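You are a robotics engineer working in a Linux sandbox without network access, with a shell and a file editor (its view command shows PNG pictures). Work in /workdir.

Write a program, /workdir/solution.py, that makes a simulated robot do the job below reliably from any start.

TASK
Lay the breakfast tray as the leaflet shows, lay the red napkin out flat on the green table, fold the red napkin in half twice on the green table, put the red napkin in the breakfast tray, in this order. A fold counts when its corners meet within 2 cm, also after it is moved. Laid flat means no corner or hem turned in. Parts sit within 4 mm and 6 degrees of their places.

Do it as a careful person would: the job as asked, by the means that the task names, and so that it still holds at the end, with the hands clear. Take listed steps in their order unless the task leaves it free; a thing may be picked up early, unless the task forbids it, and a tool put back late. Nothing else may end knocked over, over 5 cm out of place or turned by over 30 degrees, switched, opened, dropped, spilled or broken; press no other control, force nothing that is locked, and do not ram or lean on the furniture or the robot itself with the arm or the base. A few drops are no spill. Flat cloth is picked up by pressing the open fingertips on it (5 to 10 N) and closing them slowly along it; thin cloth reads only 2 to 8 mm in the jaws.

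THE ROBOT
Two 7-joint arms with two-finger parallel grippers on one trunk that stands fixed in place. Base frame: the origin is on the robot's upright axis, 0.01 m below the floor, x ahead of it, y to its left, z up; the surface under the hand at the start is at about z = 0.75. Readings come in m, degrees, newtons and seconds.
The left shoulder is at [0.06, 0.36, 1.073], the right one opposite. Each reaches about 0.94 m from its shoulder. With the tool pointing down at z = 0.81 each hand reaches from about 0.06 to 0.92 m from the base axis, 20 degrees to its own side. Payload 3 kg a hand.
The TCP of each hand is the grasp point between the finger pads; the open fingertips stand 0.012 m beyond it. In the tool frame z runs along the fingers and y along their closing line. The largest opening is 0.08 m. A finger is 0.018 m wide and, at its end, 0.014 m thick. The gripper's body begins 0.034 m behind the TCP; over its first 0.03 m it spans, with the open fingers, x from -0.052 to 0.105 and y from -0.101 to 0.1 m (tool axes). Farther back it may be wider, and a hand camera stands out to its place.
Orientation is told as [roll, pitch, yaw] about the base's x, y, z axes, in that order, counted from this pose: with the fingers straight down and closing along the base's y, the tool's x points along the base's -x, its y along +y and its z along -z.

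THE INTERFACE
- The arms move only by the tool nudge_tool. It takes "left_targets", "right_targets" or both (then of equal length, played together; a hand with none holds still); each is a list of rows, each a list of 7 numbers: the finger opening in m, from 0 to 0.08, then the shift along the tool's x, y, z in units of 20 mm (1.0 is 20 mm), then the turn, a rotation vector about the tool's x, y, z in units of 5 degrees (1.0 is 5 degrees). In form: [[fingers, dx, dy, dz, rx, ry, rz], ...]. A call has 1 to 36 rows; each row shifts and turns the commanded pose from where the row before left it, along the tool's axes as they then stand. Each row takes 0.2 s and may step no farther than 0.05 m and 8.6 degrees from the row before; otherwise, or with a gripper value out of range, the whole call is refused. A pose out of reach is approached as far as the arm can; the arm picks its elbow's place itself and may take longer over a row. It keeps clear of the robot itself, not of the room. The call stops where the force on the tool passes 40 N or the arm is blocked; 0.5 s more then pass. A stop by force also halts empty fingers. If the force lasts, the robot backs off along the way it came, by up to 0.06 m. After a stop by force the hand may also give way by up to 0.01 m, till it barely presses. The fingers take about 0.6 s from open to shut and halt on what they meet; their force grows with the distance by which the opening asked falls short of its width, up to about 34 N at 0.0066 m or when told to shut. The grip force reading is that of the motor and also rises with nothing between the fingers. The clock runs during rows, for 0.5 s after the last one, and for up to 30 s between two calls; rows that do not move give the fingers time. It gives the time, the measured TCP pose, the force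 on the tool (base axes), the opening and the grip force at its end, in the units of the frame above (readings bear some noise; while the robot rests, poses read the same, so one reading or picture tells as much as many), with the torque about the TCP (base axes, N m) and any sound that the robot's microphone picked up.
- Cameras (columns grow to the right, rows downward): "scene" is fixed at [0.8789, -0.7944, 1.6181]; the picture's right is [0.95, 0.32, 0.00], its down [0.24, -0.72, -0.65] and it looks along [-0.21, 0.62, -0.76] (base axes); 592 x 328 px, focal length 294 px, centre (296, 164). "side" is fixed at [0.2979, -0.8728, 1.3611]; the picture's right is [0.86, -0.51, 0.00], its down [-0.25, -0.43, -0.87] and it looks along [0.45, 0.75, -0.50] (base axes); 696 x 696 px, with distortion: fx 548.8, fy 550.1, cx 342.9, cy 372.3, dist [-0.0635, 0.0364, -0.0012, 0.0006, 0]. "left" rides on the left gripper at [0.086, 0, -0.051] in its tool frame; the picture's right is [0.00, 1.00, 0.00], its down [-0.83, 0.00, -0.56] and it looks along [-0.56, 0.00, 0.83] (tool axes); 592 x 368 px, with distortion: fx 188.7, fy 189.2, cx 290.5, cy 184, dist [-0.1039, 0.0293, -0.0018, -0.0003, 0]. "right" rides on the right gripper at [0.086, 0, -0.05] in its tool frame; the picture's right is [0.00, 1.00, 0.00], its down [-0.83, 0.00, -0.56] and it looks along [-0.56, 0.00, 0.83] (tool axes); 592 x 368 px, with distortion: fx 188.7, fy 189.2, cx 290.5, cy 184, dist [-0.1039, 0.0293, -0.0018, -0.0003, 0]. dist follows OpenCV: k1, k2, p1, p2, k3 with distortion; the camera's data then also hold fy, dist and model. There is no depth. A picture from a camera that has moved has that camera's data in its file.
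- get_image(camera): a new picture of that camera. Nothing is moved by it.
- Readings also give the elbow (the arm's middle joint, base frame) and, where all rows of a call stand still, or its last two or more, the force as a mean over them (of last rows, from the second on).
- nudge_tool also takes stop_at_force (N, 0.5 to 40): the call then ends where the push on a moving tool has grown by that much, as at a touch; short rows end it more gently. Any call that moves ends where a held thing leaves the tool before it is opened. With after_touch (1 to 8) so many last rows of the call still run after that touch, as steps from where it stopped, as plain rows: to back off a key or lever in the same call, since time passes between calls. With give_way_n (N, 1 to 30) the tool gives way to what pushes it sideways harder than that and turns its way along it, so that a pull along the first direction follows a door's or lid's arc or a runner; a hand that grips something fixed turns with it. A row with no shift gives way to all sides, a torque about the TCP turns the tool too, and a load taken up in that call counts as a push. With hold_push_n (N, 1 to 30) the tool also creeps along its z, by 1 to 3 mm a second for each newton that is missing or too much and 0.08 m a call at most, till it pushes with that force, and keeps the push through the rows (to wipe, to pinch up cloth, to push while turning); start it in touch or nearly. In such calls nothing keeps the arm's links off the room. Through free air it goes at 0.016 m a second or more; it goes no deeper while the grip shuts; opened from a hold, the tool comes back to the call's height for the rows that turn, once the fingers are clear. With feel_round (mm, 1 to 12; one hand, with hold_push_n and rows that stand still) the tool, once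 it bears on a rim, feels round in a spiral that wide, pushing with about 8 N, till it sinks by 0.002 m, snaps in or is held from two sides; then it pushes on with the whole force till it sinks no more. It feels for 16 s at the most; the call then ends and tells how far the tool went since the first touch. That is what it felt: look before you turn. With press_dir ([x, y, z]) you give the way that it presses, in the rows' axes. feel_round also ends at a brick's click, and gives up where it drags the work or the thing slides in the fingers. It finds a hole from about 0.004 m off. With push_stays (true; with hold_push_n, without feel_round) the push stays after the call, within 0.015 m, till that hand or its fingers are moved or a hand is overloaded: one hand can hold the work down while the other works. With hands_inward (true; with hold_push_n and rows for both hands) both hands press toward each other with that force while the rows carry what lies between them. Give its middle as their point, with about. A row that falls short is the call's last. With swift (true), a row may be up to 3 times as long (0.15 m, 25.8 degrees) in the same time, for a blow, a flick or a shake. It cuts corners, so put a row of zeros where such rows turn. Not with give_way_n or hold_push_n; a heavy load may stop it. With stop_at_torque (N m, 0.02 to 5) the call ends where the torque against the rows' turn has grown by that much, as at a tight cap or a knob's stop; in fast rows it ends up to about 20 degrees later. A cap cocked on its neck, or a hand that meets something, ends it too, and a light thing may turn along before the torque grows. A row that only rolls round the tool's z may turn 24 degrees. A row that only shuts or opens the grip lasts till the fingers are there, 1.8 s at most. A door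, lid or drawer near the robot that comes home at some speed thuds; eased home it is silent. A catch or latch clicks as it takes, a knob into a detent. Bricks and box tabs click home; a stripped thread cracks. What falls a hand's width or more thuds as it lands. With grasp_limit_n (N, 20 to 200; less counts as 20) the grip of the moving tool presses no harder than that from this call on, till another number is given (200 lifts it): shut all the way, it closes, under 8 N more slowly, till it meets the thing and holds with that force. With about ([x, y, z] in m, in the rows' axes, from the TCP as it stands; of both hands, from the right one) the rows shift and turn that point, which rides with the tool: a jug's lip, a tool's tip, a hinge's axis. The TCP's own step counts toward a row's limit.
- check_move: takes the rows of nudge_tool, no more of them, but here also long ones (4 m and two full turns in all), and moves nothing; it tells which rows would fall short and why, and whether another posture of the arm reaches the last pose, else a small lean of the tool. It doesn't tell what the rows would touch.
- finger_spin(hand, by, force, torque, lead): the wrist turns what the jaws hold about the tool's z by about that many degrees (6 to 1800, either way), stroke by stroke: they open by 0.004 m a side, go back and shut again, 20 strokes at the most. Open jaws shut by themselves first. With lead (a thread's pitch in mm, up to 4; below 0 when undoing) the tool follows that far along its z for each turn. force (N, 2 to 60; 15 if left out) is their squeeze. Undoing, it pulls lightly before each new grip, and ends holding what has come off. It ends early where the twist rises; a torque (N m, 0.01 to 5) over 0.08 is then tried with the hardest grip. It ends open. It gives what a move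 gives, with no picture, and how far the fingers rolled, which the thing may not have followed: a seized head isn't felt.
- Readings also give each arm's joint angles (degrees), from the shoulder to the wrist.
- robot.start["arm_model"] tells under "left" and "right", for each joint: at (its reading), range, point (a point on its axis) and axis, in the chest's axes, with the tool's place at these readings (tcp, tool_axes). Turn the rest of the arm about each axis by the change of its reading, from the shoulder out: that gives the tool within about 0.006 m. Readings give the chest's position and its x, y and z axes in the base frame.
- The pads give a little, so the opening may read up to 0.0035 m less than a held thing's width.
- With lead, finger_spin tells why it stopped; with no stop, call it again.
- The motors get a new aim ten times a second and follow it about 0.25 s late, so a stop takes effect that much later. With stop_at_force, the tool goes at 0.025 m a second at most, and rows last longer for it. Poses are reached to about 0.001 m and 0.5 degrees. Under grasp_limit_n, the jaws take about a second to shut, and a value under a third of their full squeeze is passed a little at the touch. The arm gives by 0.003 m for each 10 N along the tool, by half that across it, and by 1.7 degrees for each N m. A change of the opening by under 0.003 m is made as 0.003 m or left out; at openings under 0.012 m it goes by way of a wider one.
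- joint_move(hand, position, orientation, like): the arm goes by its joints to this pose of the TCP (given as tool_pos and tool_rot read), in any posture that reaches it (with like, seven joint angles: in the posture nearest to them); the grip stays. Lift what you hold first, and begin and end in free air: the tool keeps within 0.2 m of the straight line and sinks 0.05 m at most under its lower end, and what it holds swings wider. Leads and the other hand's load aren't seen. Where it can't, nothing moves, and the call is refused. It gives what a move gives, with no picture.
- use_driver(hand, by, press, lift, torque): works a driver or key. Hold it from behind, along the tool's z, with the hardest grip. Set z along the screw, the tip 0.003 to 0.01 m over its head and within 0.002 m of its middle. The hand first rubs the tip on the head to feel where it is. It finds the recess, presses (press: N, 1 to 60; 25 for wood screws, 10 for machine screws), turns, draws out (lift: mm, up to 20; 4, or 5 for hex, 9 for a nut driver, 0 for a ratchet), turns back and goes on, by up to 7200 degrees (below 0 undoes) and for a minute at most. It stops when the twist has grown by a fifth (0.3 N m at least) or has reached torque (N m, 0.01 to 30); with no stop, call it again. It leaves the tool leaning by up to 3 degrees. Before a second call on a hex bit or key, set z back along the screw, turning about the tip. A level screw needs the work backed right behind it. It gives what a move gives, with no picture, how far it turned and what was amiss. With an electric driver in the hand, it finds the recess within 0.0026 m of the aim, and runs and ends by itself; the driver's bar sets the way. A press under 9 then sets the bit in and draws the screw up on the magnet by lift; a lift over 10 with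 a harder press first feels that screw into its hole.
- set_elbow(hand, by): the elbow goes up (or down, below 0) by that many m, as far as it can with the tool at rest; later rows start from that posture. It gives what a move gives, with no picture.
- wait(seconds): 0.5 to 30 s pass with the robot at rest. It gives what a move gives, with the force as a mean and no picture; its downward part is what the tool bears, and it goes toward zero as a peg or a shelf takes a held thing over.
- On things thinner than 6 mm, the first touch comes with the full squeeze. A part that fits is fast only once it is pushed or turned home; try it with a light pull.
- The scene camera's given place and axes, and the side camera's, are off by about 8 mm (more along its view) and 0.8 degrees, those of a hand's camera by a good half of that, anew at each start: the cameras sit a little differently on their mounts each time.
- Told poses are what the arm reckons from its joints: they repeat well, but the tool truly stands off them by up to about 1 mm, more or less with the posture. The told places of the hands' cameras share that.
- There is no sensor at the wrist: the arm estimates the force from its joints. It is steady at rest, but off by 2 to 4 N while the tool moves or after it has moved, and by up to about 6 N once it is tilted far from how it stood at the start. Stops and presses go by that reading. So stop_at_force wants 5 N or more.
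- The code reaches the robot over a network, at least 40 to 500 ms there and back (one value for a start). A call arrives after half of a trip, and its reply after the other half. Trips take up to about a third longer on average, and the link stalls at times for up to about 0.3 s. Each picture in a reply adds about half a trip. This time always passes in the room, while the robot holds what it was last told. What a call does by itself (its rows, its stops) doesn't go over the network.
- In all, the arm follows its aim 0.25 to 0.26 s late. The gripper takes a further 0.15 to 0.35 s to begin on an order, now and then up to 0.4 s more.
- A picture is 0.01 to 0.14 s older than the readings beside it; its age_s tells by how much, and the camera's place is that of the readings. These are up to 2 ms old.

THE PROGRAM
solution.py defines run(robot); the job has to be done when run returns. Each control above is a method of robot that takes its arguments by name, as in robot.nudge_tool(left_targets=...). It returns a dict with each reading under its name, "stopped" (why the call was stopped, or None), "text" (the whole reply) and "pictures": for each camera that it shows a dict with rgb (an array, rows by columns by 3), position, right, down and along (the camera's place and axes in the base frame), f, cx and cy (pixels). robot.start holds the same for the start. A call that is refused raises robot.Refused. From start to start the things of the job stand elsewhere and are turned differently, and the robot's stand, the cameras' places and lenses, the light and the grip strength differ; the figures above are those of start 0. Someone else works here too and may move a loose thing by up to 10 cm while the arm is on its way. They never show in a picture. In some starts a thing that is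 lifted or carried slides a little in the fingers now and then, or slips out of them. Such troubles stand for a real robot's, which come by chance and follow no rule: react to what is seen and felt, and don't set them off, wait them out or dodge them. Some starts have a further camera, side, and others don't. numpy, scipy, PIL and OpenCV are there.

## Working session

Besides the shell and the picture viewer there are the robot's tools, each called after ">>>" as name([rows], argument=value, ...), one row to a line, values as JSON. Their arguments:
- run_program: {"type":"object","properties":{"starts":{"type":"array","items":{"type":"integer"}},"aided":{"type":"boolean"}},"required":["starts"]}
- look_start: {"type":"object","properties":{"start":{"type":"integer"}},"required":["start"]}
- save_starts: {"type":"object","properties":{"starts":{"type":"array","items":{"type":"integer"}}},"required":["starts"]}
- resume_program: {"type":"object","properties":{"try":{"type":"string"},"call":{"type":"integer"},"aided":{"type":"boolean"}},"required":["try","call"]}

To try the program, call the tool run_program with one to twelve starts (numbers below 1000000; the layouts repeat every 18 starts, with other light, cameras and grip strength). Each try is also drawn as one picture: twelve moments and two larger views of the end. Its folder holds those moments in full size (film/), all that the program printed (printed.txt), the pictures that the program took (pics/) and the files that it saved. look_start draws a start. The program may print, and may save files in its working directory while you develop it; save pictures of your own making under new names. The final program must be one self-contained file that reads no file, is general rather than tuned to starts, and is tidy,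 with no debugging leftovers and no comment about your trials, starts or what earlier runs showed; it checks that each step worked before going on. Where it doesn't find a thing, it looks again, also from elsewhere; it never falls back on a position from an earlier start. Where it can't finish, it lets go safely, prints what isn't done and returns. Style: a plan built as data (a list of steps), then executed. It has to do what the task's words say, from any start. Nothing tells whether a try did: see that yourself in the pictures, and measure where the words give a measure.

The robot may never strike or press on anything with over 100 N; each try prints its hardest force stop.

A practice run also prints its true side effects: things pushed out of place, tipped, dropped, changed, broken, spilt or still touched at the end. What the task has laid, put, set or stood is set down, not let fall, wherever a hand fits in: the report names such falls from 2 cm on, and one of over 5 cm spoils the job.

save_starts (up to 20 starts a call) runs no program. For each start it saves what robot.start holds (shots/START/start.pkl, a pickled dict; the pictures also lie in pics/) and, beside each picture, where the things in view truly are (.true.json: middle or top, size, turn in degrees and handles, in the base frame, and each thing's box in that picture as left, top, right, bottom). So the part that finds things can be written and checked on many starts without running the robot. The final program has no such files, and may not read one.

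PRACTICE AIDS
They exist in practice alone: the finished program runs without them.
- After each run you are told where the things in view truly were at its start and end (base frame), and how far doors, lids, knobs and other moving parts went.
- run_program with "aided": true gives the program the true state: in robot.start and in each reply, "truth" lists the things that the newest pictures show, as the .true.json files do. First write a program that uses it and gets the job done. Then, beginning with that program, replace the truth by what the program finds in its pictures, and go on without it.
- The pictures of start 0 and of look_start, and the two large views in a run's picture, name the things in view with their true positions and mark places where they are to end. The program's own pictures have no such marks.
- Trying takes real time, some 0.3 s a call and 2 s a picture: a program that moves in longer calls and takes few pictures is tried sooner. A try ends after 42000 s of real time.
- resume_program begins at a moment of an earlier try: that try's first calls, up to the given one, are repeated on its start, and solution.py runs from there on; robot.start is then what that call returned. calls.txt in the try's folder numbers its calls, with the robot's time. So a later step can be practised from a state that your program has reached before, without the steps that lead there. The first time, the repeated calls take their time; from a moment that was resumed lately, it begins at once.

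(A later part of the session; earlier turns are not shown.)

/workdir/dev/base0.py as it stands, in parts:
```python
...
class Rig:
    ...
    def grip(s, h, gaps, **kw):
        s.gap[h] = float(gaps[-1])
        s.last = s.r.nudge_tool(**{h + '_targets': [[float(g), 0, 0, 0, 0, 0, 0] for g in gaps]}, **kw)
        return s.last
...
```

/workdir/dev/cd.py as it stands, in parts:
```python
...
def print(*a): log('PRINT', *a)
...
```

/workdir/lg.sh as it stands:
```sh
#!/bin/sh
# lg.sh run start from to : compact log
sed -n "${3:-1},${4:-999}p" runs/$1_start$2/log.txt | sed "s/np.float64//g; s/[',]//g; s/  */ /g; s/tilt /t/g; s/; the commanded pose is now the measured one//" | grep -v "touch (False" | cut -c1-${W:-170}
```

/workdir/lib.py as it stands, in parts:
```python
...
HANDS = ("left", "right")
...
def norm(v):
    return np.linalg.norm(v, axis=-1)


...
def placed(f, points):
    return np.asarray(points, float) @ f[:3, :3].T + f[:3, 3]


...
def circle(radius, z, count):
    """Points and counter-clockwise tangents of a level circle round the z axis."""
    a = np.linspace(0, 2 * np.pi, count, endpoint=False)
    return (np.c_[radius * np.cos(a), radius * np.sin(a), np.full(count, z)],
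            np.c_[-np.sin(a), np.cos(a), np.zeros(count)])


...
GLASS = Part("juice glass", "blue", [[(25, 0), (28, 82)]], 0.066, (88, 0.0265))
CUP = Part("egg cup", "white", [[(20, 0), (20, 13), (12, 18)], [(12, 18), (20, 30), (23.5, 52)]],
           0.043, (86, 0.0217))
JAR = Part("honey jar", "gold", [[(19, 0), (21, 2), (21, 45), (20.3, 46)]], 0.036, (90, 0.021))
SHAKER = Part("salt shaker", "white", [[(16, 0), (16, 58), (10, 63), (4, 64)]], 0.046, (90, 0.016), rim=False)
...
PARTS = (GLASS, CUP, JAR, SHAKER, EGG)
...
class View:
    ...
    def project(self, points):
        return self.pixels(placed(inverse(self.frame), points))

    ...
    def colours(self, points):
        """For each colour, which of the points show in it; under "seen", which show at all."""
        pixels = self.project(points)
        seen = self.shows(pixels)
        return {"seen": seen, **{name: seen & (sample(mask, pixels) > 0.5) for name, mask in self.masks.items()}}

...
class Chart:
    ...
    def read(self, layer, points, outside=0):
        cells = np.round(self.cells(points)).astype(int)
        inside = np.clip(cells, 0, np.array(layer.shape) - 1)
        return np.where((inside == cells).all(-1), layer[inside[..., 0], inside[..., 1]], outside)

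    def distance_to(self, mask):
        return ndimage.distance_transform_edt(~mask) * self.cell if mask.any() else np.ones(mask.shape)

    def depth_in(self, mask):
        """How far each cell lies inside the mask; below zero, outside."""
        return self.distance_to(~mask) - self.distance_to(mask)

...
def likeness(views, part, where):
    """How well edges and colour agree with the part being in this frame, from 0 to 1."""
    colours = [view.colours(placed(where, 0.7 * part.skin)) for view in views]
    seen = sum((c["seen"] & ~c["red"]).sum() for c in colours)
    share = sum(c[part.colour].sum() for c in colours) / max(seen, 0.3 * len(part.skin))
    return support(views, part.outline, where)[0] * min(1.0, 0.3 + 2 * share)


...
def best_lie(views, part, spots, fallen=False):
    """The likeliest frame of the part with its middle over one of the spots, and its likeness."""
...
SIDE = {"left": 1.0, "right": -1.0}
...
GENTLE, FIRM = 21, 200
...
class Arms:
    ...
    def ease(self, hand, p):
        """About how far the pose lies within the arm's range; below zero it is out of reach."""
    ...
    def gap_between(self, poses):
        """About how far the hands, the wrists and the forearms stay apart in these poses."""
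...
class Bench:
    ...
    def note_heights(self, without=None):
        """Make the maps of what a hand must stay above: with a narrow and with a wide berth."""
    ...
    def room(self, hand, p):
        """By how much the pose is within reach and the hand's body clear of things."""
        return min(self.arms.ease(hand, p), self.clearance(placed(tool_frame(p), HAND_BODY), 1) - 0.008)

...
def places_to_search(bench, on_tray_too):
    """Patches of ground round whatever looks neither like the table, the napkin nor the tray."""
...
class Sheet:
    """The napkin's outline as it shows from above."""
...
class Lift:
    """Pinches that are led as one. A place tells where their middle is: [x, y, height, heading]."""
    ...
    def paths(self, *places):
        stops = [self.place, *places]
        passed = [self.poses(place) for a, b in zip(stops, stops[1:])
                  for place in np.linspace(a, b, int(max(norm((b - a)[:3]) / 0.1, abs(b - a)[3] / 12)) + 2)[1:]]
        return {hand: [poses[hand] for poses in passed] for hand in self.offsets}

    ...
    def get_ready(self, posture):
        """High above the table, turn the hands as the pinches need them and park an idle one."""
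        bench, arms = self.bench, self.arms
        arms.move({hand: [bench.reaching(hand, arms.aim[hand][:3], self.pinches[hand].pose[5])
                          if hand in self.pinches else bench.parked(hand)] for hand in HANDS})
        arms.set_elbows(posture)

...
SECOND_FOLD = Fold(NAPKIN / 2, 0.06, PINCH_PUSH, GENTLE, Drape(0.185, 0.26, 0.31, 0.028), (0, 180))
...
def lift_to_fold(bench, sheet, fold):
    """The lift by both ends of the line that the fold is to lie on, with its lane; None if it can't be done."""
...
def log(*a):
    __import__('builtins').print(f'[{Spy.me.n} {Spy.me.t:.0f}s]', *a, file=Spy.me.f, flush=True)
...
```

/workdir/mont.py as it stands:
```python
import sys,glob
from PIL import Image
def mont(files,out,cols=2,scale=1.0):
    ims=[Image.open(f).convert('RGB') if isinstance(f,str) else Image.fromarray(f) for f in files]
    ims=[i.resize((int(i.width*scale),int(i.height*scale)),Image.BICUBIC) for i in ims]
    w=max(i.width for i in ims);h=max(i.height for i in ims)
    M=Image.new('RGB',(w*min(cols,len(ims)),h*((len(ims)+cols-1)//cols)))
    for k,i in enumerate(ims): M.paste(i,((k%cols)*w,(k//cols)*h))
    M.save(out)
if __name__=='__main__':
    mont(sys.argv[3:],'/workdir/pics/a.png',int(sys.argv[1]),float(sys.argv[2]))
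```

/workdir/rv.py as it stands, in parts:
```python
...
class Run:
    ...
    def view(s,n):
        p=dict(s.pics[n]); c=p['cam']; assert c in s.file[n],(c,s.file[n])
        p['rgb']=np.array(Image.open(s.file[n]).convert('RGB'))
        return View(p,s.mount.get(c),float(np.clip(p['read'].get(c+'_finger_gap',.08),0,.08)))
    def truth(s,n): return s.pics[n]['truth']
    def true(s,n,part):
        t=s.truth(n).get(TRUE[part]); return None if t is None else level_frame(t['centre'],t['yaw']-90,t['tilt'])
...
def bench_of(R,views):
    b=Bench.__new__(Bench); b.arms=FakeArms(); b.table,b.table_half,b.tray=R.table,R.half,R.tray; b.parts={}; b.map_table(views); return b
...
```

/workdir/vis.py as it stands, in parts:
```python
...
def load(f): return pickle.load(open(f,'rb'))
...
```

View /workdir/pics/a.png

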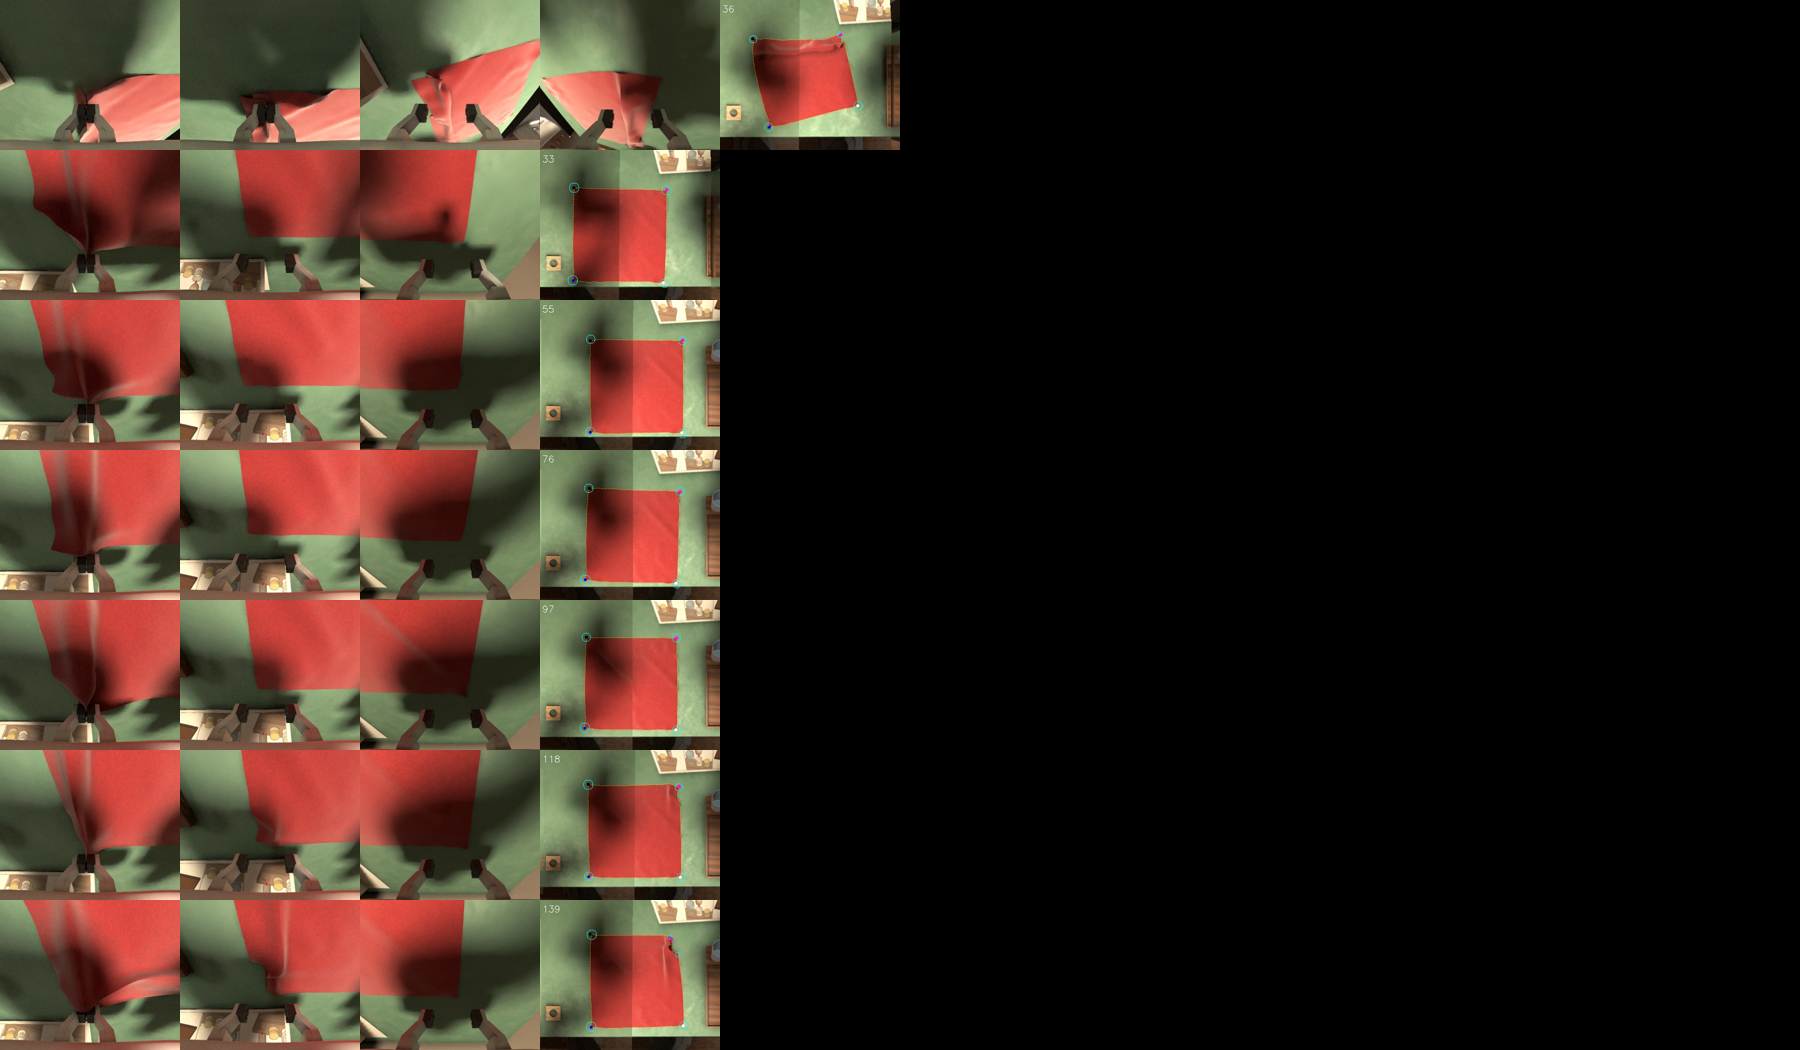

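```bash
cd /workdir
cat rv.py | head -30; grep -h KSHOT runs/042_*/log.txt /dev/null -H | cut -c1-80; python3 - <<'E'
from rv import *
from mont import mont
ims=[]
for s,ns in (('042_start2',None),('042_start13',None)):
    R=Run('runs/'+s)
    import re
    for n in [int(m) for m in re.findall(r'\[(\d+) \d+s\] KSHOT',open(f'runs/{s}/log.txt').read())]:
        v=R.view(n); t=R.D['pics'][n]['truth']['red napkin']; px=v.project(np.array(t['own_corners']))
        px=px[0] if isinstance(px,tuple) else px
        c=px.mean(0).astype(int); im=np.array(v.rgb,np.uint8); x0,y0=c[0]-80,max(c[1]-90,0)
        im=cv2.resize(im[y0:y0+130,x0:x0+160],None,fx=3.5,fy=3.5,interpolation=cv2.INTER_CUBIC)
        for p in px: cv2.circle(im,tuple(((p-[x0,y0]+.5)*3.5).astype(int).tolist()),3,(0,255,255),1)
        ims.append(im)
mont(ims,'pics/a.png',3,1)
E
```

```text
"""load a run's pictures as Views: R=Run(folder); R.view(n) with n the spy's call number"""
import pickle,glob,os,numpy as np,cv2
from PIL import Image
import lib
from lib import *
from mont import mont
class Run:
    def __init__(s,d):
        s.d=d; s.D=D=pickle.load(open(d+'/data.pkl','rb'))
        files=sorted([f for f in glob.glob(d+'/pics/*.png') if not os.path.basename(f).startswith('000_')],key=lambda f:int(os.path.basename(f).split('_')[0]))
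        ks=sorted(D['pics']); files=files[-len(ks):]
        s.file=dict(zip(ks,files)); s.pics=D['pics']
        s.mount={}
        for h,(t,e) in D['mount'].items(): s.mount[h]=Mount(t); s.mount[h].error=e
        s.table,s.half,s.tray=D['table'],D['half'],D['tray']
    def view(s,n):
        p=dict(s.pics[n]); c=p['cam']; assert c in s.file[n],(c,s.file[n])
        p['rgb']=np.array(Image.open(s.file[n]).convert('RGB'))
        return View(p,s.mount.get(c),float(np.clip(p['read'].get(c+'_finger_gap',.08),0,.08)))
    def truth(s,n): return s.pics[n]['truth']
    def true(s,n,part):
        t=s.truth(n).get(TRUE[part]); return None if t is None else level_frame(t['centre'],t['yaw']-90,t['tilt'])
def draw(v,items,centre=None,half=60,S=5):
    im=v.rgb.astype(np.uint8)
    if centre is None: x0=y0=0; 
    else:
        c=v.project(np.array(centre)); x0=int(np.clip(c[0]-half,0,im.shape[1]-2*half)); y0=int(np.clip(c[1]-half,0,im.shape[0]-2*half)); im=im[y0:y0+2*half,x0:x0+2*half]
    im=cv2.resize(im,None,fx=S,fy=S,interpolation=cv2.INTER_CUBIC)
    for it in items:
        if len(it)==3: shape,where,col=it; P=placed(where,shape(placed(inverse(where),v.eye)).points)
runs/042_start13/log.txt:[520 1089s] KSHOT [11, 9, 20, 17, 31, 19]
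runs/042_start2/log.txt:[696 1659s] KSHOT [12, 17, 37, 28, 39, 35]
runs/042_start2/log.txt:[727 1734s] KSHOT [8, 18, 39, 22, 35, 32]
```

View /workdir/pics/a.png

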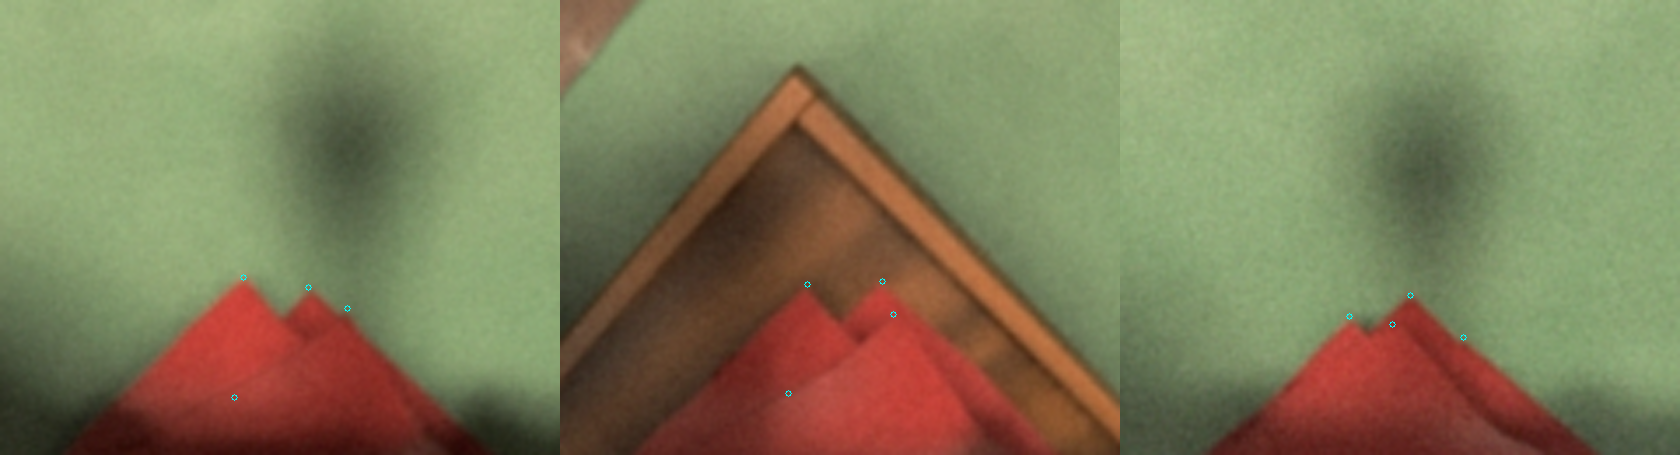

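```bash
cd /workdir
python3 - <<'E'
from rv import *
R=Run('runs/042_start13'); last=None
for n in sorted(R.pics):
    t=R.truth(n).get('breakfast tray')
    if t and (t['centre'],t['yaw'])!=last: last=(t['centre'],t['yaw']); print(n,last)
R=Run('runs/042_start2'); last=None
for n in sorted(R.pics):
    t=R.truth(n).get('breakfast tray')
    if t and (t['centre'],t['yaw'])!=last: last=(t['centre'],t['yaw']); print(n,last)
R=Run('runs/042_start3'); last=None
for n in sorted(R.pics):
    t=R.truth(n).get('salt shaker')
    if t and n>150 and (t['centre'],t['tilt'])!=last: last=(t['centre'],t['tilt']); print(n,last)
for n,r in R.D['joints']:
    if 157<=n<=161: print(n,r['right_tool_pos'],r['right_finger_gap'],r['right_force'])
E
grep -E "^\[(53[0-9]|5[4-7][0-9]) " runs/042_start13/log.txt | grep -v "is_poss\|SETB" | cut -c1-170 | head -14
```

```text
2 ([0.598, -0.268, 0.752], -85.0)
541 ([0.661, -0.379, 0.752], -55.0)
549 ([0.657, -0.369, 0.752], -57.0)
2 ([0.633, -0.291, 0.748], -80.0)
717 ([0.63, -0.301, 0.748], -77.0)
153 ([0.303, 0.173, 0.777], 1)
156 ([0.591, -0.478, 0.821], 1)
161 ([0.596, -0.479, 0.858], 1)
165 ([0.515, -0.291, 1.073], 20)
166 ([0.515, -0.29, 1.073], 20)
168 ([0.514, -0.21, 1.074], 20)
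171 ([0.512, -0.399, 0.883], 15)
173 ([0.526, -0.346, 0.862], 1)
175 ([0.454, -0.369, 1.033], 20)
178 ([0.514, -0.29, 0.973], 20)
181 ([0.512, -0.398, 0.882], 15)
183 ([0.528, -0.346, 0.862], 1)
187 ([0.513, -0.29, 1.073], 20)
188 ([0.514, -0.29, 1.073], 20)
190 ([0.514, -0.21, 1.073], 20)
193 ([0.512, -0.399, 0.882], 15)
195 ([0.527, -0.346, 0.862], 1)
197 ([0.454, -0.37, 1.033], 20)
200 ([0.514, -0.291, 0.972], 20)
203 ([0.512, -0.398, 0.882], 15)
205 ([0.527, -0.347, 0.862], 0)
209 ([0.514, -0.29, 1.072], 20)
212 ([0.515, -0.21, 1.072], 20)
215 ([0.511, -0.399, 0.882], 15)
217 ([0.527, -0.346, 0.862], 1)
219 ([0.401, -0.487, 0.767], 90)
157 [0.5905, -0.4777, 0.8108] 0.0315 [-1.6, 0.4, 0.4]
158 [0.5905, -0.4776, 0.795] 0.0315 [-2.1, 0.7, 2.5]
159 [0.59, -0.4777, 0.7949] 0.0402 [-2.7, 2.0, 1.7]
160 [0.5904, -0.4783, 0.8693] 0.0405 [0.8, -1.1, -0.9]
[531 1112s] sheet [191 194 192 185] 13 ([[-190, 94, 4], [-202, 95, 3], [-185, 101, 1], [-173, 86, 1]], 0.27, 29)
[535 1124s] PINCH r gap 0.055 3.5 [-197, -125] yaw 4 lean 0 sw 9
[539 1142s] push_over [[-229, -2, 7], [-234, -13, 3], [-243, 3, 1], [-232, 18, 1]]
[539 1142s] draw_over_rim ([[-114, -2, 7], [-119, -13, 3], [-128, 3, 1], [-117, 18, 1]], [13, 16, 20, 19, 31, 18])
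[541 1145s] sheet [194 199 180 203] 9 ([[-196, -199, 7], [-208, -194, 3], [-191, -185, 1], [-177, -196, 1]], 0.26, 35)
[541 1145s] packet_frame ('PACKET', [13, 16, 20, 19, 31, 18])
[547 1156s] slide_packet ([[-62, 90, 8], [-73, 89, 6], [-71, 108, 3], [-68, 105, 1]], [11, 20, 17, 19, 17, 4])
[549 1159s] sheet [166 200 178 197] 15 ([[-164, -215, 8], [-173, -209, 6], [-158, -197, 3], [-158, -201, 1]], 0.23, 45)
[549 1159s] PRINT put the napkin in the tray: the napkin does not lie within the tray
[554 1165s] sheet [145 206 178 181] 16 ([[-164, -215, 8], [-173, -209, 6], [-158, -197, 3], [-158, -201, 1]], 0.23, 45)
[560 1190s] PINCH l gap 0.042 1.9 [-266, -320] yaw -33 lean 0 sw 8
[565 1207s] lay ([-87, 321], 85, [1.9, 79.4], [[-101, 26, 1], [-188, 59, 1], [-408, -22, 1], [-336, -98, 1]])
[571 1217s] sheet [ 75 346 205 363] 31 ([[-134, 230, 1], [-177, 147, 1], [-132, -80, 1], [-44, -22, 1]], 0.39, 31)
[576 1234s]   ! nudge_tool ['stopped in row 18 (right hand): the held thing left the tool; the commanded pose is now the measured one']
```

```bash
cd /workdir
sed -n '1,75p' src/20_shapes.py; sed -n '/^def find_parts/,$p' src/40_world.py; grep -n "^def \|^class " src/40_world.py src/30_view.py; grep -n "HAND_BODY\|PALM\|def finger_points\|LINE_OF_SIGHT" -A3 src/20_shapes.py | tail -22
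```

```text
# ---------------------------------------------------------------- shapes of the things

# An outline is what edges a shape shows to an eye: points, tangents (the inside lies to their
# left) and for each the change of colour on the way out; a cue of zeros stands for any change.
Outline = namedtuple("Outline", "points tangents cues")
ANY_CHANGE, BRIGHTER, GREENER = (0.0, 0.0, 0.0), (0.33, 0.33, 0.33), (-0.62, 1.0, 0.0)

FINGERTIP, PALM = 0.012, 0.0325
OPEN = 0.08
PAD_EDGES = 0.001 * np.array([
    [[9.3, 49.1, 9.2], [9.3, 38.8, 9.0]], [[9.2, 49.2, -6.0], [9.2, 49.4, 8.9]],
    [[-8.9, 40.0, -5.5], [-8.9, 49.3, -5.5]], [[-8.0, 40.1, 0.7], [-9.0, 40.0, -5.7]],
    [[-5.9, 39.8, 11.3], [-7.8, 39.8, 7.6]]])
HAND_BODY = np.vstack([box((-0.019, 0.019), (-0.104, 0.104), (-0.06, -0.034), 0.016),
                       box((-0.032, 0.032), (-0.104, 0.104), (-0.11, -0.07), 0.03),
                       box((-0.052, -0.03), (-0.02, 0.02), (-0.083, -0.043), 0.016),
                       box((0.06, 0.108), (-0.02, 0.02), (-0.085, -0.046), 0.016),
                       box((-0.05, 0.05), (-0.06, 0.06), (-0.26, -0.14), 0.045)])
LINE_OF_SIGHT = np.linspace([0.08, 0, -0.045], [0.03, 0, 0.0], 8)

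TRAY_HALF = np.array([0.158, 0.124])
TRAY_TOP, TRAY_FLOOR = 0.018, 0.006
TRAY_BED, TRAY_BED_HALF = np.array([-0.034, 0.0, TRAY_FLOOR]), 0.118
WELLS = [(0.121, 0.080, 0.0265), (0.121, 0.020, 0.0215), (0.121, -0.036, 0.0225), (0.121, -0.088, 0.0175)]


def joined(pieces):
    """One outline from (points, tangents, cue) pieces."""
    return Outline(*(np.concatenate([np.broadcast_to(piece[k], piece[0].shape) for piece in pieces])
                     for k in range(3)))


def finger_points(gap):
    """Points that fill the two fingers, in the tool's frame."""
    one = np.vstack([box((-0.009, 0.009), (0, 0.014), (-0.006, FINGERTIP)),
                     box((-0.01, 0.01), (0.01, 0.027), (-0.034, -0.022))]) + [0, gap / 2, 0]
    return np.vstack([one, one * [1, -1, 1]])


def pad_outline(eye):
    """The black pads of the fully open fingers, in the tool's frame."""
    pieces = []
    for (a, b), side in product(PAD_EDGES, (1, -1)):
        mirror = np.array([1, side, 1])
        pieces.append((np.linspace(a, b, 9)[2:-2] * mirror, unit(b - a) * mirror * side, BRIGHTER))
    return joined(pieces)


def tray_border(eye):
    pieces = []
    for out in map(heading, (0, 90, 180, 270)):
        along = np.cross(UP, out)
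        depth, half = abs(out[:2]) @ TRAY_HALF, abs(along[:2]) @ TRAY_HALF - 0.01
        middle = out * depth + UP * (0.0 if eye @ out > depth else TRAY_TOP)
        pieces.append((np.linspace(middle - along * half, middle + along * half, 32), along, GREENER))
    return joined(pieces)


def well_rims(eye):
    rims = [(circle(radius, TRAY_TOP, 28), [x, y, 0]) for x, y, radius in WELLS]
    return joined([(points + middle, tangents, BRIGHTER) for (points, tangents), middle in rims])


def tray_outline(eye):
    return joined([tray_border(eye), well_rims(eye)])


class Part:
    """A round part. Its frame has the origin at half height and z along the axis."""

    def __init__(self, name, colour, pieces, grip_height, lying, rim=True):
        """pieces: convex stretches of the profile as (radius, height) in mm; lying: (tilt, height)."""
        pieces = [0.001 * np.array(piece, float) for piece in pieces]
        self.name, self.colour, self.lying, self.rim = name, colour, lying, rim
        self.profile = np.concatenate(pieces)
def find_parts(views, places, parts, least, fallen):
    """The frames of those of the parts that show at these places, each a set of points of the ground."""
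    guesses = [(*best_lie(views, part, spots, fallen), part) for part, spots in product(parts, places)]
    frames = {}
    for score, where, part in sorted(guesses, key=lambda guess: -guess[0]):
        if score > least and part not in frames and all(norm(f[:2, 3] - where[:2, 3]) > 0.032
                                                        for f in frames.values()):
            frames[part] = where
    return frames


src/40_world.py:3:class Chart:
src/40_world.py:50:def patches(mask):
src/40_world.py:57:def square_of_shifts(reach, step):
src/40_world.py:62:def best_shift(views, shape, where, shifts):
src/40_world.py:70:def pad_term(view, error):
src/40_world.py:74:def calibrate_on_pads(views):
src/40_world.py:88:def calibrate_on_tray(views, tray):
src/40_world.py:108:def find_table(views, height):
src/40_world.py:117:def find_tray(views, chart):
src/40_world.py:133:def on_surface(part, point, direction=None):
src/40_world.py:140:def likeness(views, part, where):
src/40_world.py:148:def is_propped(views, egg):
src/40_world.py:154:def best_lie(views, part, spots, fallen=False):
src/40_world.py:169:def find_parts(views, places, parts, least, fallen):
src/30_view.py:3:class Mount:
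src/30_view.py:10:def camera_frame(picture):
src/30_view.py:15:def sample(image, pixels):
src/30_view.py:23:class View:
src/30_view.py:142:def support(views, shape, where, shifts=np.zeros((1, 3))):
src/30_view.py:148:def fit(terms, spread, reaches):
src/30_view.py:174:def refined(views, shape, where, spread, reaches=(3, 2)):
8:FINGERTIP, PALM = 0.012, 0.0325
9-OPEN = 0.08
10-PAD_EDGES = 0.001 * np.array([
11-    [[9.3, 49.1, 9.2], [9.3, 38.8, 9.0]], [[9.2, 49.2, -6.0], [9.2, 49.4, 8.9]],
--
14:HAND_BODY = np.vstack([box((-0.019, 0.019), (-0.104, 0.104), (-0.06, -0.034), 0.016),
15-                       box((-0.032, 0.032), (-0.104, 0.104), (-0.11, -0.07), 0.03),
16-                       box((-0.052, -0.03), (-0.02, 0.02), (-0.083, -0.043), 0.016),
17-                       box((0.06, 0.108), (-0.02, 0.02), (-0.085, -0.046), 0.016),
--
19:LINE_OF_SIGHT = np.linspace([0.08, 0, -0.045], [0.03, 0, 0.0], 8)
20-
21-TRAY_HALF = np.array([0.158, 0.124])
22-TRAY_TOP, TRAY_FLOOR = 0.018, 0.006
--
33:def finger_points(gap):
34-    """Points that fill the two fingers, in the tool's frame."""
35-    one = np.vstack([box((-0.009, 0.009), (0, 0.014), (-0.006, FINGERTIP)),
36-                     box((-0.01, 0.01), (0.01, 0.027), (-0.034, -0.022))]) + [0, gap / 2, 0]
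```

```bash
cd /workdir && sed -n '76,92p;112,129p' src/20_shapes.py; sed -n '3,56p;133,168p' src/40_world.py; sed -n '/^def bench_of/,/^def chart_pic/p' rv.py
```

```text
        self.radius, self.height = self.profile.max(axis=0)
        self.grip = grip_height - self.height / 2
        self.skins = [np.concatenate([circle(r, z - self.height / 2, 60)[0] for r, z in piece])
                      for piece in pieces]
        self.skin = np.concatenate(self.skins)[::5]

    def width_at(self, z):
        return 2 * np.interp(z + self.height / 2, self.profile[:, 1], self.profile[:, 0])

    def sunk(self, depth):
        """What shows of the part when it sits that deep in a hollow."""
        twin = copy(self)
        floor = [-1, -1, depth - self.height / 2]
        twin.skins, twin.skin = [np.maximum(skin, floor) for skin in self.skins], np.maximum(self.skin, floor)
        return twin

    def outline(self, eye):
            pieces.append((points[shown], unit(steps[shown]), ANY_CHANGE))
        if self.rim and eye[2] > self.height / 2:
            pieces.append((*circle(self.profile[-1, 0], self.height / 2, 32), ANY_CHANGE))
        return joined(pieces)


EGG_PROFILE = [(21.5 * np.sin(a) * (1 + 0.125 * np.cos(a)), 28.5 * (1 - np.cos(a)))
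               for a in np.linspace(0, np.pi, 31)]
GLASS = Part("juice glass", "blue", [[(25, 0), (28, 82)]], 0.066, (88, 0.0265))
CUP = Part("egg cup", "white", [[(20, 0), (20, 13), (12, 18)], [(12, 18), (20, 30), (23.5, 52)]],
           0.043, (86, 0.0217))
JAR = Part("honey jar", "gold", [[(19, 0), (21, 2), (21, 45), (20.3, 46)]], 0.036, (90, 0.021))
SHAKER = Part("salt shaker", "white", [[(16, 0), (16, 58), (10, 63), (4, 64)]], 0.046, (90, 0.016), rim=False)
EGG = Part("egg", "white", [EGG_PROFILE], 0.0335, (92, 0.0205), rim=False)
PARTS = (GLASS, CUP, JAR, SHAKER, EGG)
EGG_IN_REST = 0.036


class Chart:
    """A level grid of cells with, for each colour, the number of views that show it there."""

    def __init__(self, views, where, half, cell):
        self.frame, self.half, self.cell = where, np.asarray(half, float), cell
        cells = np.indices(np.round(2 * self.half / cell).astype(int) + 1)
        self.points = self.point(np.moveaxis(cells, 0, -1))
        colours = [view.colours(self.points) for view in views]
        self.count = {name: np.sum([c[name] for c in colours], axis=0) for name in colours[0]}
        self.bare = self.count["green"] > 0
        self.covered = ~self.bare & (self.count["seen"] > 0)
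        nearest = np.argmin([np.where(c["seen"], norm(self.points - view.eye), np.inf)
                             for c, view in zip(colours, views)], axis=0)
        self.closest = {name: np.choose(nearest, [c[name] for c in colours]) for name in colours[0]}
        self.rgb = np.choose(nearest[..., None], [sample(view.rgb, view.project(self.points)) for view in views])
        self.cloth = self.covered & (2 * self.count["red"] > self.count["seen"])

    def point(self, cells):
        flat = np.asarray(cells, float) * self.cell - self.half
        return placed(self.frame, np.concatenate([flat, np.zeros_like(flat[..., :1])], -1))

    def cells(self, points):
        return (placed(inverse(self.frame), points)[..., :2] + self.half) / self.cell

    def read(self, layer, points, outside=0):
        cells = np.round(self.cells(points)).astype(int)
        inside = np.clip(cells, 0, np.array(layer.shape) - 1)
        return np.where((inside == cells).all(-1), layer[inside[..., 0], inside[..., 1]], outside)

    def distance_to(self, mask):
        return ndimage.distance_transform_edt(~mask) * self.cell if mask.any() else np.ones(mask.shape)

    def depth_in(self, mask):
        """How far each cell lies inside the mask; below zero, outside."""
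        return self.distance_to(~mask) - self.distance_to(mask)

    def opened(self, mask, radius):
        """The mask without whatever is narrower than twice the radius."""
        return mask & (self.distance_to(self.distance_to(~mask) > radius) <= radius + self.cell)

    def rectangle(self, mask):
        """The smallest rectangle round the mask: its frame, x along the short side, and half sizes."""
        corners = self.point(cv2.boxPoints(cv2.minAreaRect(np.argwhere(mask).astype(np.float32))))
        short, long = sorted(np.diff(corners[:3], axis=0), key=norm)
        return level_frame(corners.mean(axis=0), wrapped(bearing(short), 0, 180)), norm([short, long]) / 2


def patches(mask):
    """The connected patches of a mask, the largest first."""
    labels, _ = ndimage.label(mask)
    sizes = np.bincount(labels.ravel())[1:]
    return [labels == k + 1 for k in np.argsort(-sizes)[:24]]


def on_surface(part, point, direction=None):
    """The frame of a part that stands on this point or, given its top's direction, lies there."""
    if direction is None:
        return level_frame(point + UP * part.height / 2)
    return level_frame(point + UP * part.lying[1], direction, part.lying[0])


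def likeness(views, part, where):
    """How well edges and colour agree with the part being in this frame, from 0 to 1."""
    colours = [view.colours(placed(where, 0.7 * part.skin)) for view in views]
    seen = sum((c["seen"] & ~c["red"]).sum() for c in colours)
    share = sum(c[part.colour].sum() for c in colours) / max(seen, 0.3 * len(part.skin))
    return support(views, part.outline, where)[0] * min(1.0, 0.3 + 2 * share)


def is_propped(views, egg):
    """Whether there is a rest, and not the bare table, round the foot of an upright egg."""
    colours = [view.colours(placed(egg, circle(0.025, 0.014 - EGG_IN_REST, 24)[0])) for view in views]
    return np.mean([c["green"] for c in colours]) < 0.15


def best_lie(views, part, spots, fallen=False):
    """The likeliest frame of the part with its middle over one of the spots, and its likeness."""
    middle = spots.mean(axis=0)
    lies = [level_frame(middle + UP * EGG_IN_REST) if part is EGG else on_surface(part, middle)]
    if part is EGG or fallen:
        lies += [on_surface(part, middle, direction) for direction in range(0, 360, 20)]
    tried = [best_shift(views, part.outline, lie, spots - middle) for lie in lies]
    results = []
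    for _, where in tried[:1] + sorted(tried[1:], key=lambda result: -result[0])[:2]:
        where = refined(views, part.outline, where, [0.004, 0.004, 0, 0, 0, 20], (3, 2, 2))
        if part is not EGG or where[2, 2] < 0.5 or is_propped(views, where):
            results.append((likeness(views, part, where) * (1 if part is EGG or where[2, 2] > 0.5 else 0.8), where))
    return max(results, key=lambda result: result[0])


def bench_of(R,views):
    b=Bench.__new__(Bench); b.arms=FakeArms(); b.table,b.table_half,b.tray=R.table,R.half,R.tray; b.parts={}; b.map_table(views); return b
def chart_pic(b):
```

```bash
cd /workdir && grep -H -B2 "SETBACK in lay_part.*left the tool" runs/0*/log.txt | grep "SETBACK" | sed 's/runs.//; s/.log.txt//; s/SETBACK in lay_part stopped in//; s/: the held thing left the tool//' | tr '\n' ';' | cut -c1-1500; echo; grep -h "PRINT stand\|PRINT set the" runs/03[24]*/log.txt | cut -c1-110 | sed 's/^\[[0-9 s]*\]//' | sort | uniq -c; python3 - <<'E'
from PIL import Image
import numpy as np
from mont import mont
a=Image.open('start0/pics/000_left.png'); b=Image.open('shots/0/pics/000_left.png').convert('RGB'); c=Image.open('shots/0/pics/000_right.png').convert('RGB'); d=Image.open('shots/0/pics/000_side.png').convert('RGB').crop((100,250,400,436)).resize((592,368))
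mont([np.array(x) for x in (b,c,d)],'pics/a.png',3,.8)
E
ls -d runs/*_start0
```

```text
008_start0:[41 72s]  row 4 (right hand); the commanded pose is now the measured one;009_start1:[115 210s]  row 4 (left hand); the commanded pose is now the measured one;009_start2:[110 232s]  row 4 (right hand); the commanded pose is now the measured one;009_start2:[160 339s]  row 4 (right hand); the commanded pose is now the measured one;011_start11:[43 63s]  row 6 (right hand); the commanded pose is now the measured one;011_start11:[111 206s]  row 6 (right hand); the commanded pose is now the measured one;011_start12:[81 165s]  row 6 (left hand); the commanded pose is now the measured one;011_start2:[108 227s]  row 6 (right hand); the commanded pose is now the measured one;034_start11:[87 133s]  row 6 (right hand); the commanded pose is now the measured one;042_start1:[33 50s]  row 7 (right hand); the commanded pose is now the measured one;042_start6:[33 53s]  row 7 (right hand); the commanded pose is now the measured one;

      1  PRINT stand the egg cup in the tray: stopped in row 6 (right hand): the held thing left the tool; th
      1  PRINT stand the juice glass in the tray: the juice glass is no longer where it was
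runs/005_start0
runs/008_start0
runs/009_start0
```

View /workdir/pics/a.png

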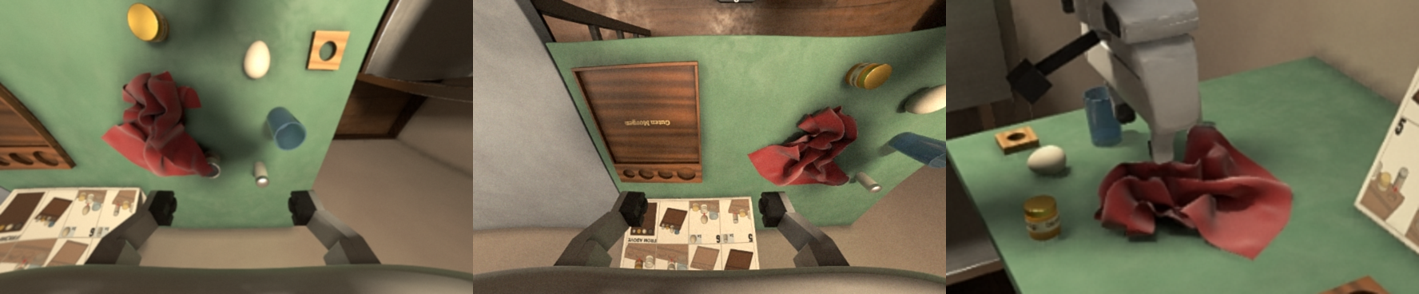

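```bash
cd /workdir && W=190 ./lg.sh 009 0 | sed -n '/lay_part\|egg cup/,$p' | head -7; python3 - <<'E'
from rv import *
R=Run('runs/009_start0'); ks=[n for n in sorted(R.pics) if 40<n<90]; print([(n,R.pics[n]['cam'][0],round(R.pics[n]['position'][2],2)) for n in ks][:14])
ks=[n for n in ks if R.pics[n]['position'][2]>1.1][:4]; views=[R.view(n) for n in ks]; b=bench_of(R,views); b.laid=set()
t=R.true(ks[0],CUP); print(t[:3,3])
for sp in places_to_search(b,False):
    s,w=best_lie(views,CUP,sp); print(sp.mean(0).round(3),round(s,2),w[:3,3].round(3))
c=b.chart; ring=c.points[(abs(c.depth_in(c.cloth))<.02)][::2]; s,w=best_lie(views,CUP,ring); print('ring',s,w[:3,3])
for p in (CUP,GLASS,JAR,SHAKER):
    t=R.true(ks[0],p); print(p.name,likeness(views,p,t),np.mean([v.colours(placed(t,circle(.8*p.radius,p.height/2,12)[0]))['red'].mean() for v in views]),c.read(c.distance_to(c.cloth),t[:3,3])-p.radius)
E
```

```text
[53 95s] locate (egg cup [juice honey egg salt egg c] [745.4 223.5 775.1] t0.0@0 [741. 224. 776.] t0.0@0)
[53 95s] plan_transfer (left 4.0 [0.745 0.224 0.792 0.0 0.0 -74.223] [0.571 -0.08 0.792 0.0 0.0 -29.223] relay)
[60 119s] pick_up ([ 0.1 0.3 17. ] t179.7@-102 [ 0.6 0.9 16.3] t179.7@-90 0.045)
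[63 125s] check_hold (same [-0.2 -0. 16.4] t179.8@-117 0.045)
[65 129s] touch (True [0.1 -0.6 8.0] [2.7 -0.3 1.8])
[67 133s] plan_transfer (right 1.8 [0.571 -0.08 0.792 0.0 0.0 30.777] [0.741 -0.276 0.798 0.0 0.0 90.777] direct)
[75 149s] pick_up ([-1.6 0.8 17.3] t179.9@59 [ 1.3 -0.6 14.1] t179.9@90 0.0441)
[(42, 'r', np.float64(0.91)), (47, 'r', np.float64(0.95)), (49, 'l', np.float64(1.17)), (50, 'r', np.float64(1.17)), (52, 'l', np.float64(1.17)), (53, 'r', np.float64(1.17)), (55, 'l', np.float64(0.92)), (56, 'l', np.float64(0.92)), (60, 'l', np.float64(0.84)), (63, 'l', np.float64(0.87)), (70, 'r', np.float64(0.92)), (71, 'r', np.float64(0.92)), (75, 'r', np.float64(0.84)), (77, 'r', np.float64(0.88))]
[0.741 0.224 0.776]
[0.508 0.437 0.749] 0.18 [0.517 0.427 0.775]
[ 0.81  -0.224  0.751] 0.14 [ 0.852 -0.234  0.775]
[0.758 0.214 0.749] 0.39 [0.745 0.224 0.775]
[0.475 0.142 0.749] 0.25 [0.477 0.151 0.775]
[0.527 0.315 0.749] 0.19 [0.527 0.315 0.775]
[0.794 0.343 0.749] 0.18 [0.777 0.348 0.775]
[ 0.81  -0.362  0.751] 0.06 [ 0.786 -0.351  0.775]
[0.549 0.117 0.749] 0.08 [0.572 0.128 0.775]
[ 0.789 -0.429  0.75 ] 0.03 [ 0.803 -0.402  0.775]
[ 0.76  -0.432  0.752] 0.07 [ 0.755 -0.419  0.775]
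ring 0.39130283153775414 [0.7454 0.2235 0.7751]
egg cup 0.4010006685867584 0.37499999999999994 -0.006529437251522857
juice glass 0.40200148756801213 0.0 0.1553930205869351
honey jar 0.5790345743668789 0.0 0.05405997601918082
salt shaker 0.43284851781025546 0.0 0.10414990636700473
```

```bash
cd /workdir && python3 - <<'E'
import glob,re,pickle,numpy as np
from lib import *
rows=[]
for d in glob.glob('runs/042_*'):
    J=dict(pickle.load(open(d+'/data.pkl','rb'))['joints']); L=open(d+'/log.txt').read()
    stops={(int(m[1]),m[2]):int(m[3]) for m in re.finditer(r'\[(\d+) .*\((\w+) hand\): the force on the tool passed its limit at (\d+)',L)}
    for n in J:
        for h in HANDS:
            if n-1 not in J or n<180: continue
            a,b=J[n-1],J[n]
            if a[h+'_tool_pos'][2]<.775 and (abs(a[h+'_finger_gap']-b[h+'_finger_gap'])>.02 or (n,h) in stops):
                r=norm(np.array(a[h+'_tool_pos'][:2])-[.06,.36*SIDE[h]])
                rows.append((round(r,3),stops.get((n,h),0),d[-2:],n,h[0],np.round(a[h+'_joint angles'][3:6]).tolist(),np.round(b[h+'_joint angles'][3:6]).tolist(),np.round(b[h+'_force']).tolist()))
for r in sorted(rows)[:22]: print(*r)
print(len(rows))
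E
python3 - <<'E'
from rv import *
R=Run('runs/042_start10'); ks=[n for n in sorted(R.pics) if 175<n<190 and R.pics[n]['position'][2]>1.1][:4]; b=bench_of(R,[R.view(n) for n in ks]); b.laid=set(); b.last_pinches=[]; b.creases=np.array([-47.,0])
b.parts={p:R.true(ks[-1],p) for p in PARTS}; b.note_heights()
s=Sheet(b,[R.view(605),R.view(606)])
import lib
_h=lib.has_room
lib.has_room=lambda b,h,p:(print(h,p.pose,b.arms.ease(h,p.pose),b.room(h,p.pose),_h(b,h,p)),True)[1]
Lift.is_possible=lambda l,*pl:print([round(l.arms.gap_between(dict(zip(HANDS,q))),3) for q in zip(*l.paths(*pl).values())])
lift_to_fold(b,s,SECOND_FOLD)
E
```

```text
0.317 0 10 677 l [167.0, 0.0, -1.0] [168.0, -1.0, -2.0] [-1.0, -4.0, 4.0]
0.326 0 t5 301 r [166.0, -16.0, -0.0] [163.0, -15.0, -0.0] [0.0, -4.0, 15.0]
0.328 56 t5 315 r [165.0, -18.0, -1.0] [165.0, -18.0, -1.0] [-1.0, -2.0, 3.0]
0.328 63 t5 330 r [160.0, 67.0, 3.0] [159.0, 67.0, 3.0] [-0.0, -1.0, 16.0]
0.329 0 t5 316 r [165.0, -18.0, -1.0] [165.0, -18.0, 0.0] [-0.0, -2.0, -2.0]
0.329 0 t5 318 r [165.0, -18.0, -1.0] [165.0, -20.0, -2.0] [2.0, 2.0, 3.0]
0.332 0 t5 270 r [163.0, 40.0, 0.0] [158.0, 36.0, 3.0] [-1.0, -2.0, 8.0]
0.333 0 t5 331 r [159.0, 67.0, 3.0] [160.0, 64.0, 4.0] [1.0, 0.0, -3.0]
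0.336 0 10 677 r [164.0, -13.0, -0.0] [168.0, -13.0, -6.0] [2.0, 4.0, 5.0]
0.336 0 t9 309 l [163.0, -6.0, -2.0] [158.0, -6.0, 1.0] [2.0, 2.0, 6.0]
0.339 0 t5 304 r [164.0, -14.0, 0.0] [165.0, -16.0, -1.0] [1.0, 2.0, 2.0]
0.355 0 10 556 l [159.0, -31.0, 2.0] [157.0, -30.0, 3.0] [-2.0, -1.0, 13.0]
0.359 0 t9 806 l [159.0, -17.0, 2.0] [157.0, -16.0, 2.0] [4.0, 2.0, 3.0]
0.361 0 12 222 l [159.0, -9.0, 1.0] [163.0, -9.0, -2.0] [1.0, -2.0, 6.0]
0.362 0 t2 439 l [159.0, -12.0, 2.0] [160.0, -13.0, 0.0] [1.0, -2.0, 3.0]
0.362 0 t5 273 r [158.0, 36.0, 4.0] [162.0, 41.0, -1.0] [2.0, 0.0, 5.0]
0.364 59 t9 851 l [158.0, -20.0, 1.0] [158.0, -20.0, 1.0] [0.0, 1.0, 2.0]
0.365 0 t9 852 l [158.0, -20.0, 1.0] [158.0, -20.0, 2.0] [2.0, 1.0, -1.0]
0.365 0 t9 854 l [158.0, -20.0, 1.0] [160.0, -21.0, -2.0] [0.0, -3.0, 6.0]
0.367 0 t9 181 l [157.0, -23.0, 4.0] [157.0, -23.0, 4.0] [3.0, -0.0, 1.0]
0.368 0 t9 322 l [158.0, -3.0, 2.0] [163.0, -4.0, -3.0] [3.0, -2.0, 3.0]
0.369 0 t9 865 l [157.0, -24.0, 2.0] [154.0, -23.0, 3.0] [3.0, 4.0, 10.0]
632
left [  0.471    0.0632   0.7501   0.       0.     -47.3734] 0.07671326699244208 0.03800000000000004 True
right [  0.5722  -0.0468   0.7501   0.       0.     132.6266] 0.09770204438409398 0.0012000009417534388 True
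[np.float64(0.04), np.float64(0.04), np.float64(0.04), np.float64(0.04), np.float64(0.04), np.float64(0.018), np.float64(0.04), np.float64(0.04), np.float64(0.04), np.float64(0.04)]
```

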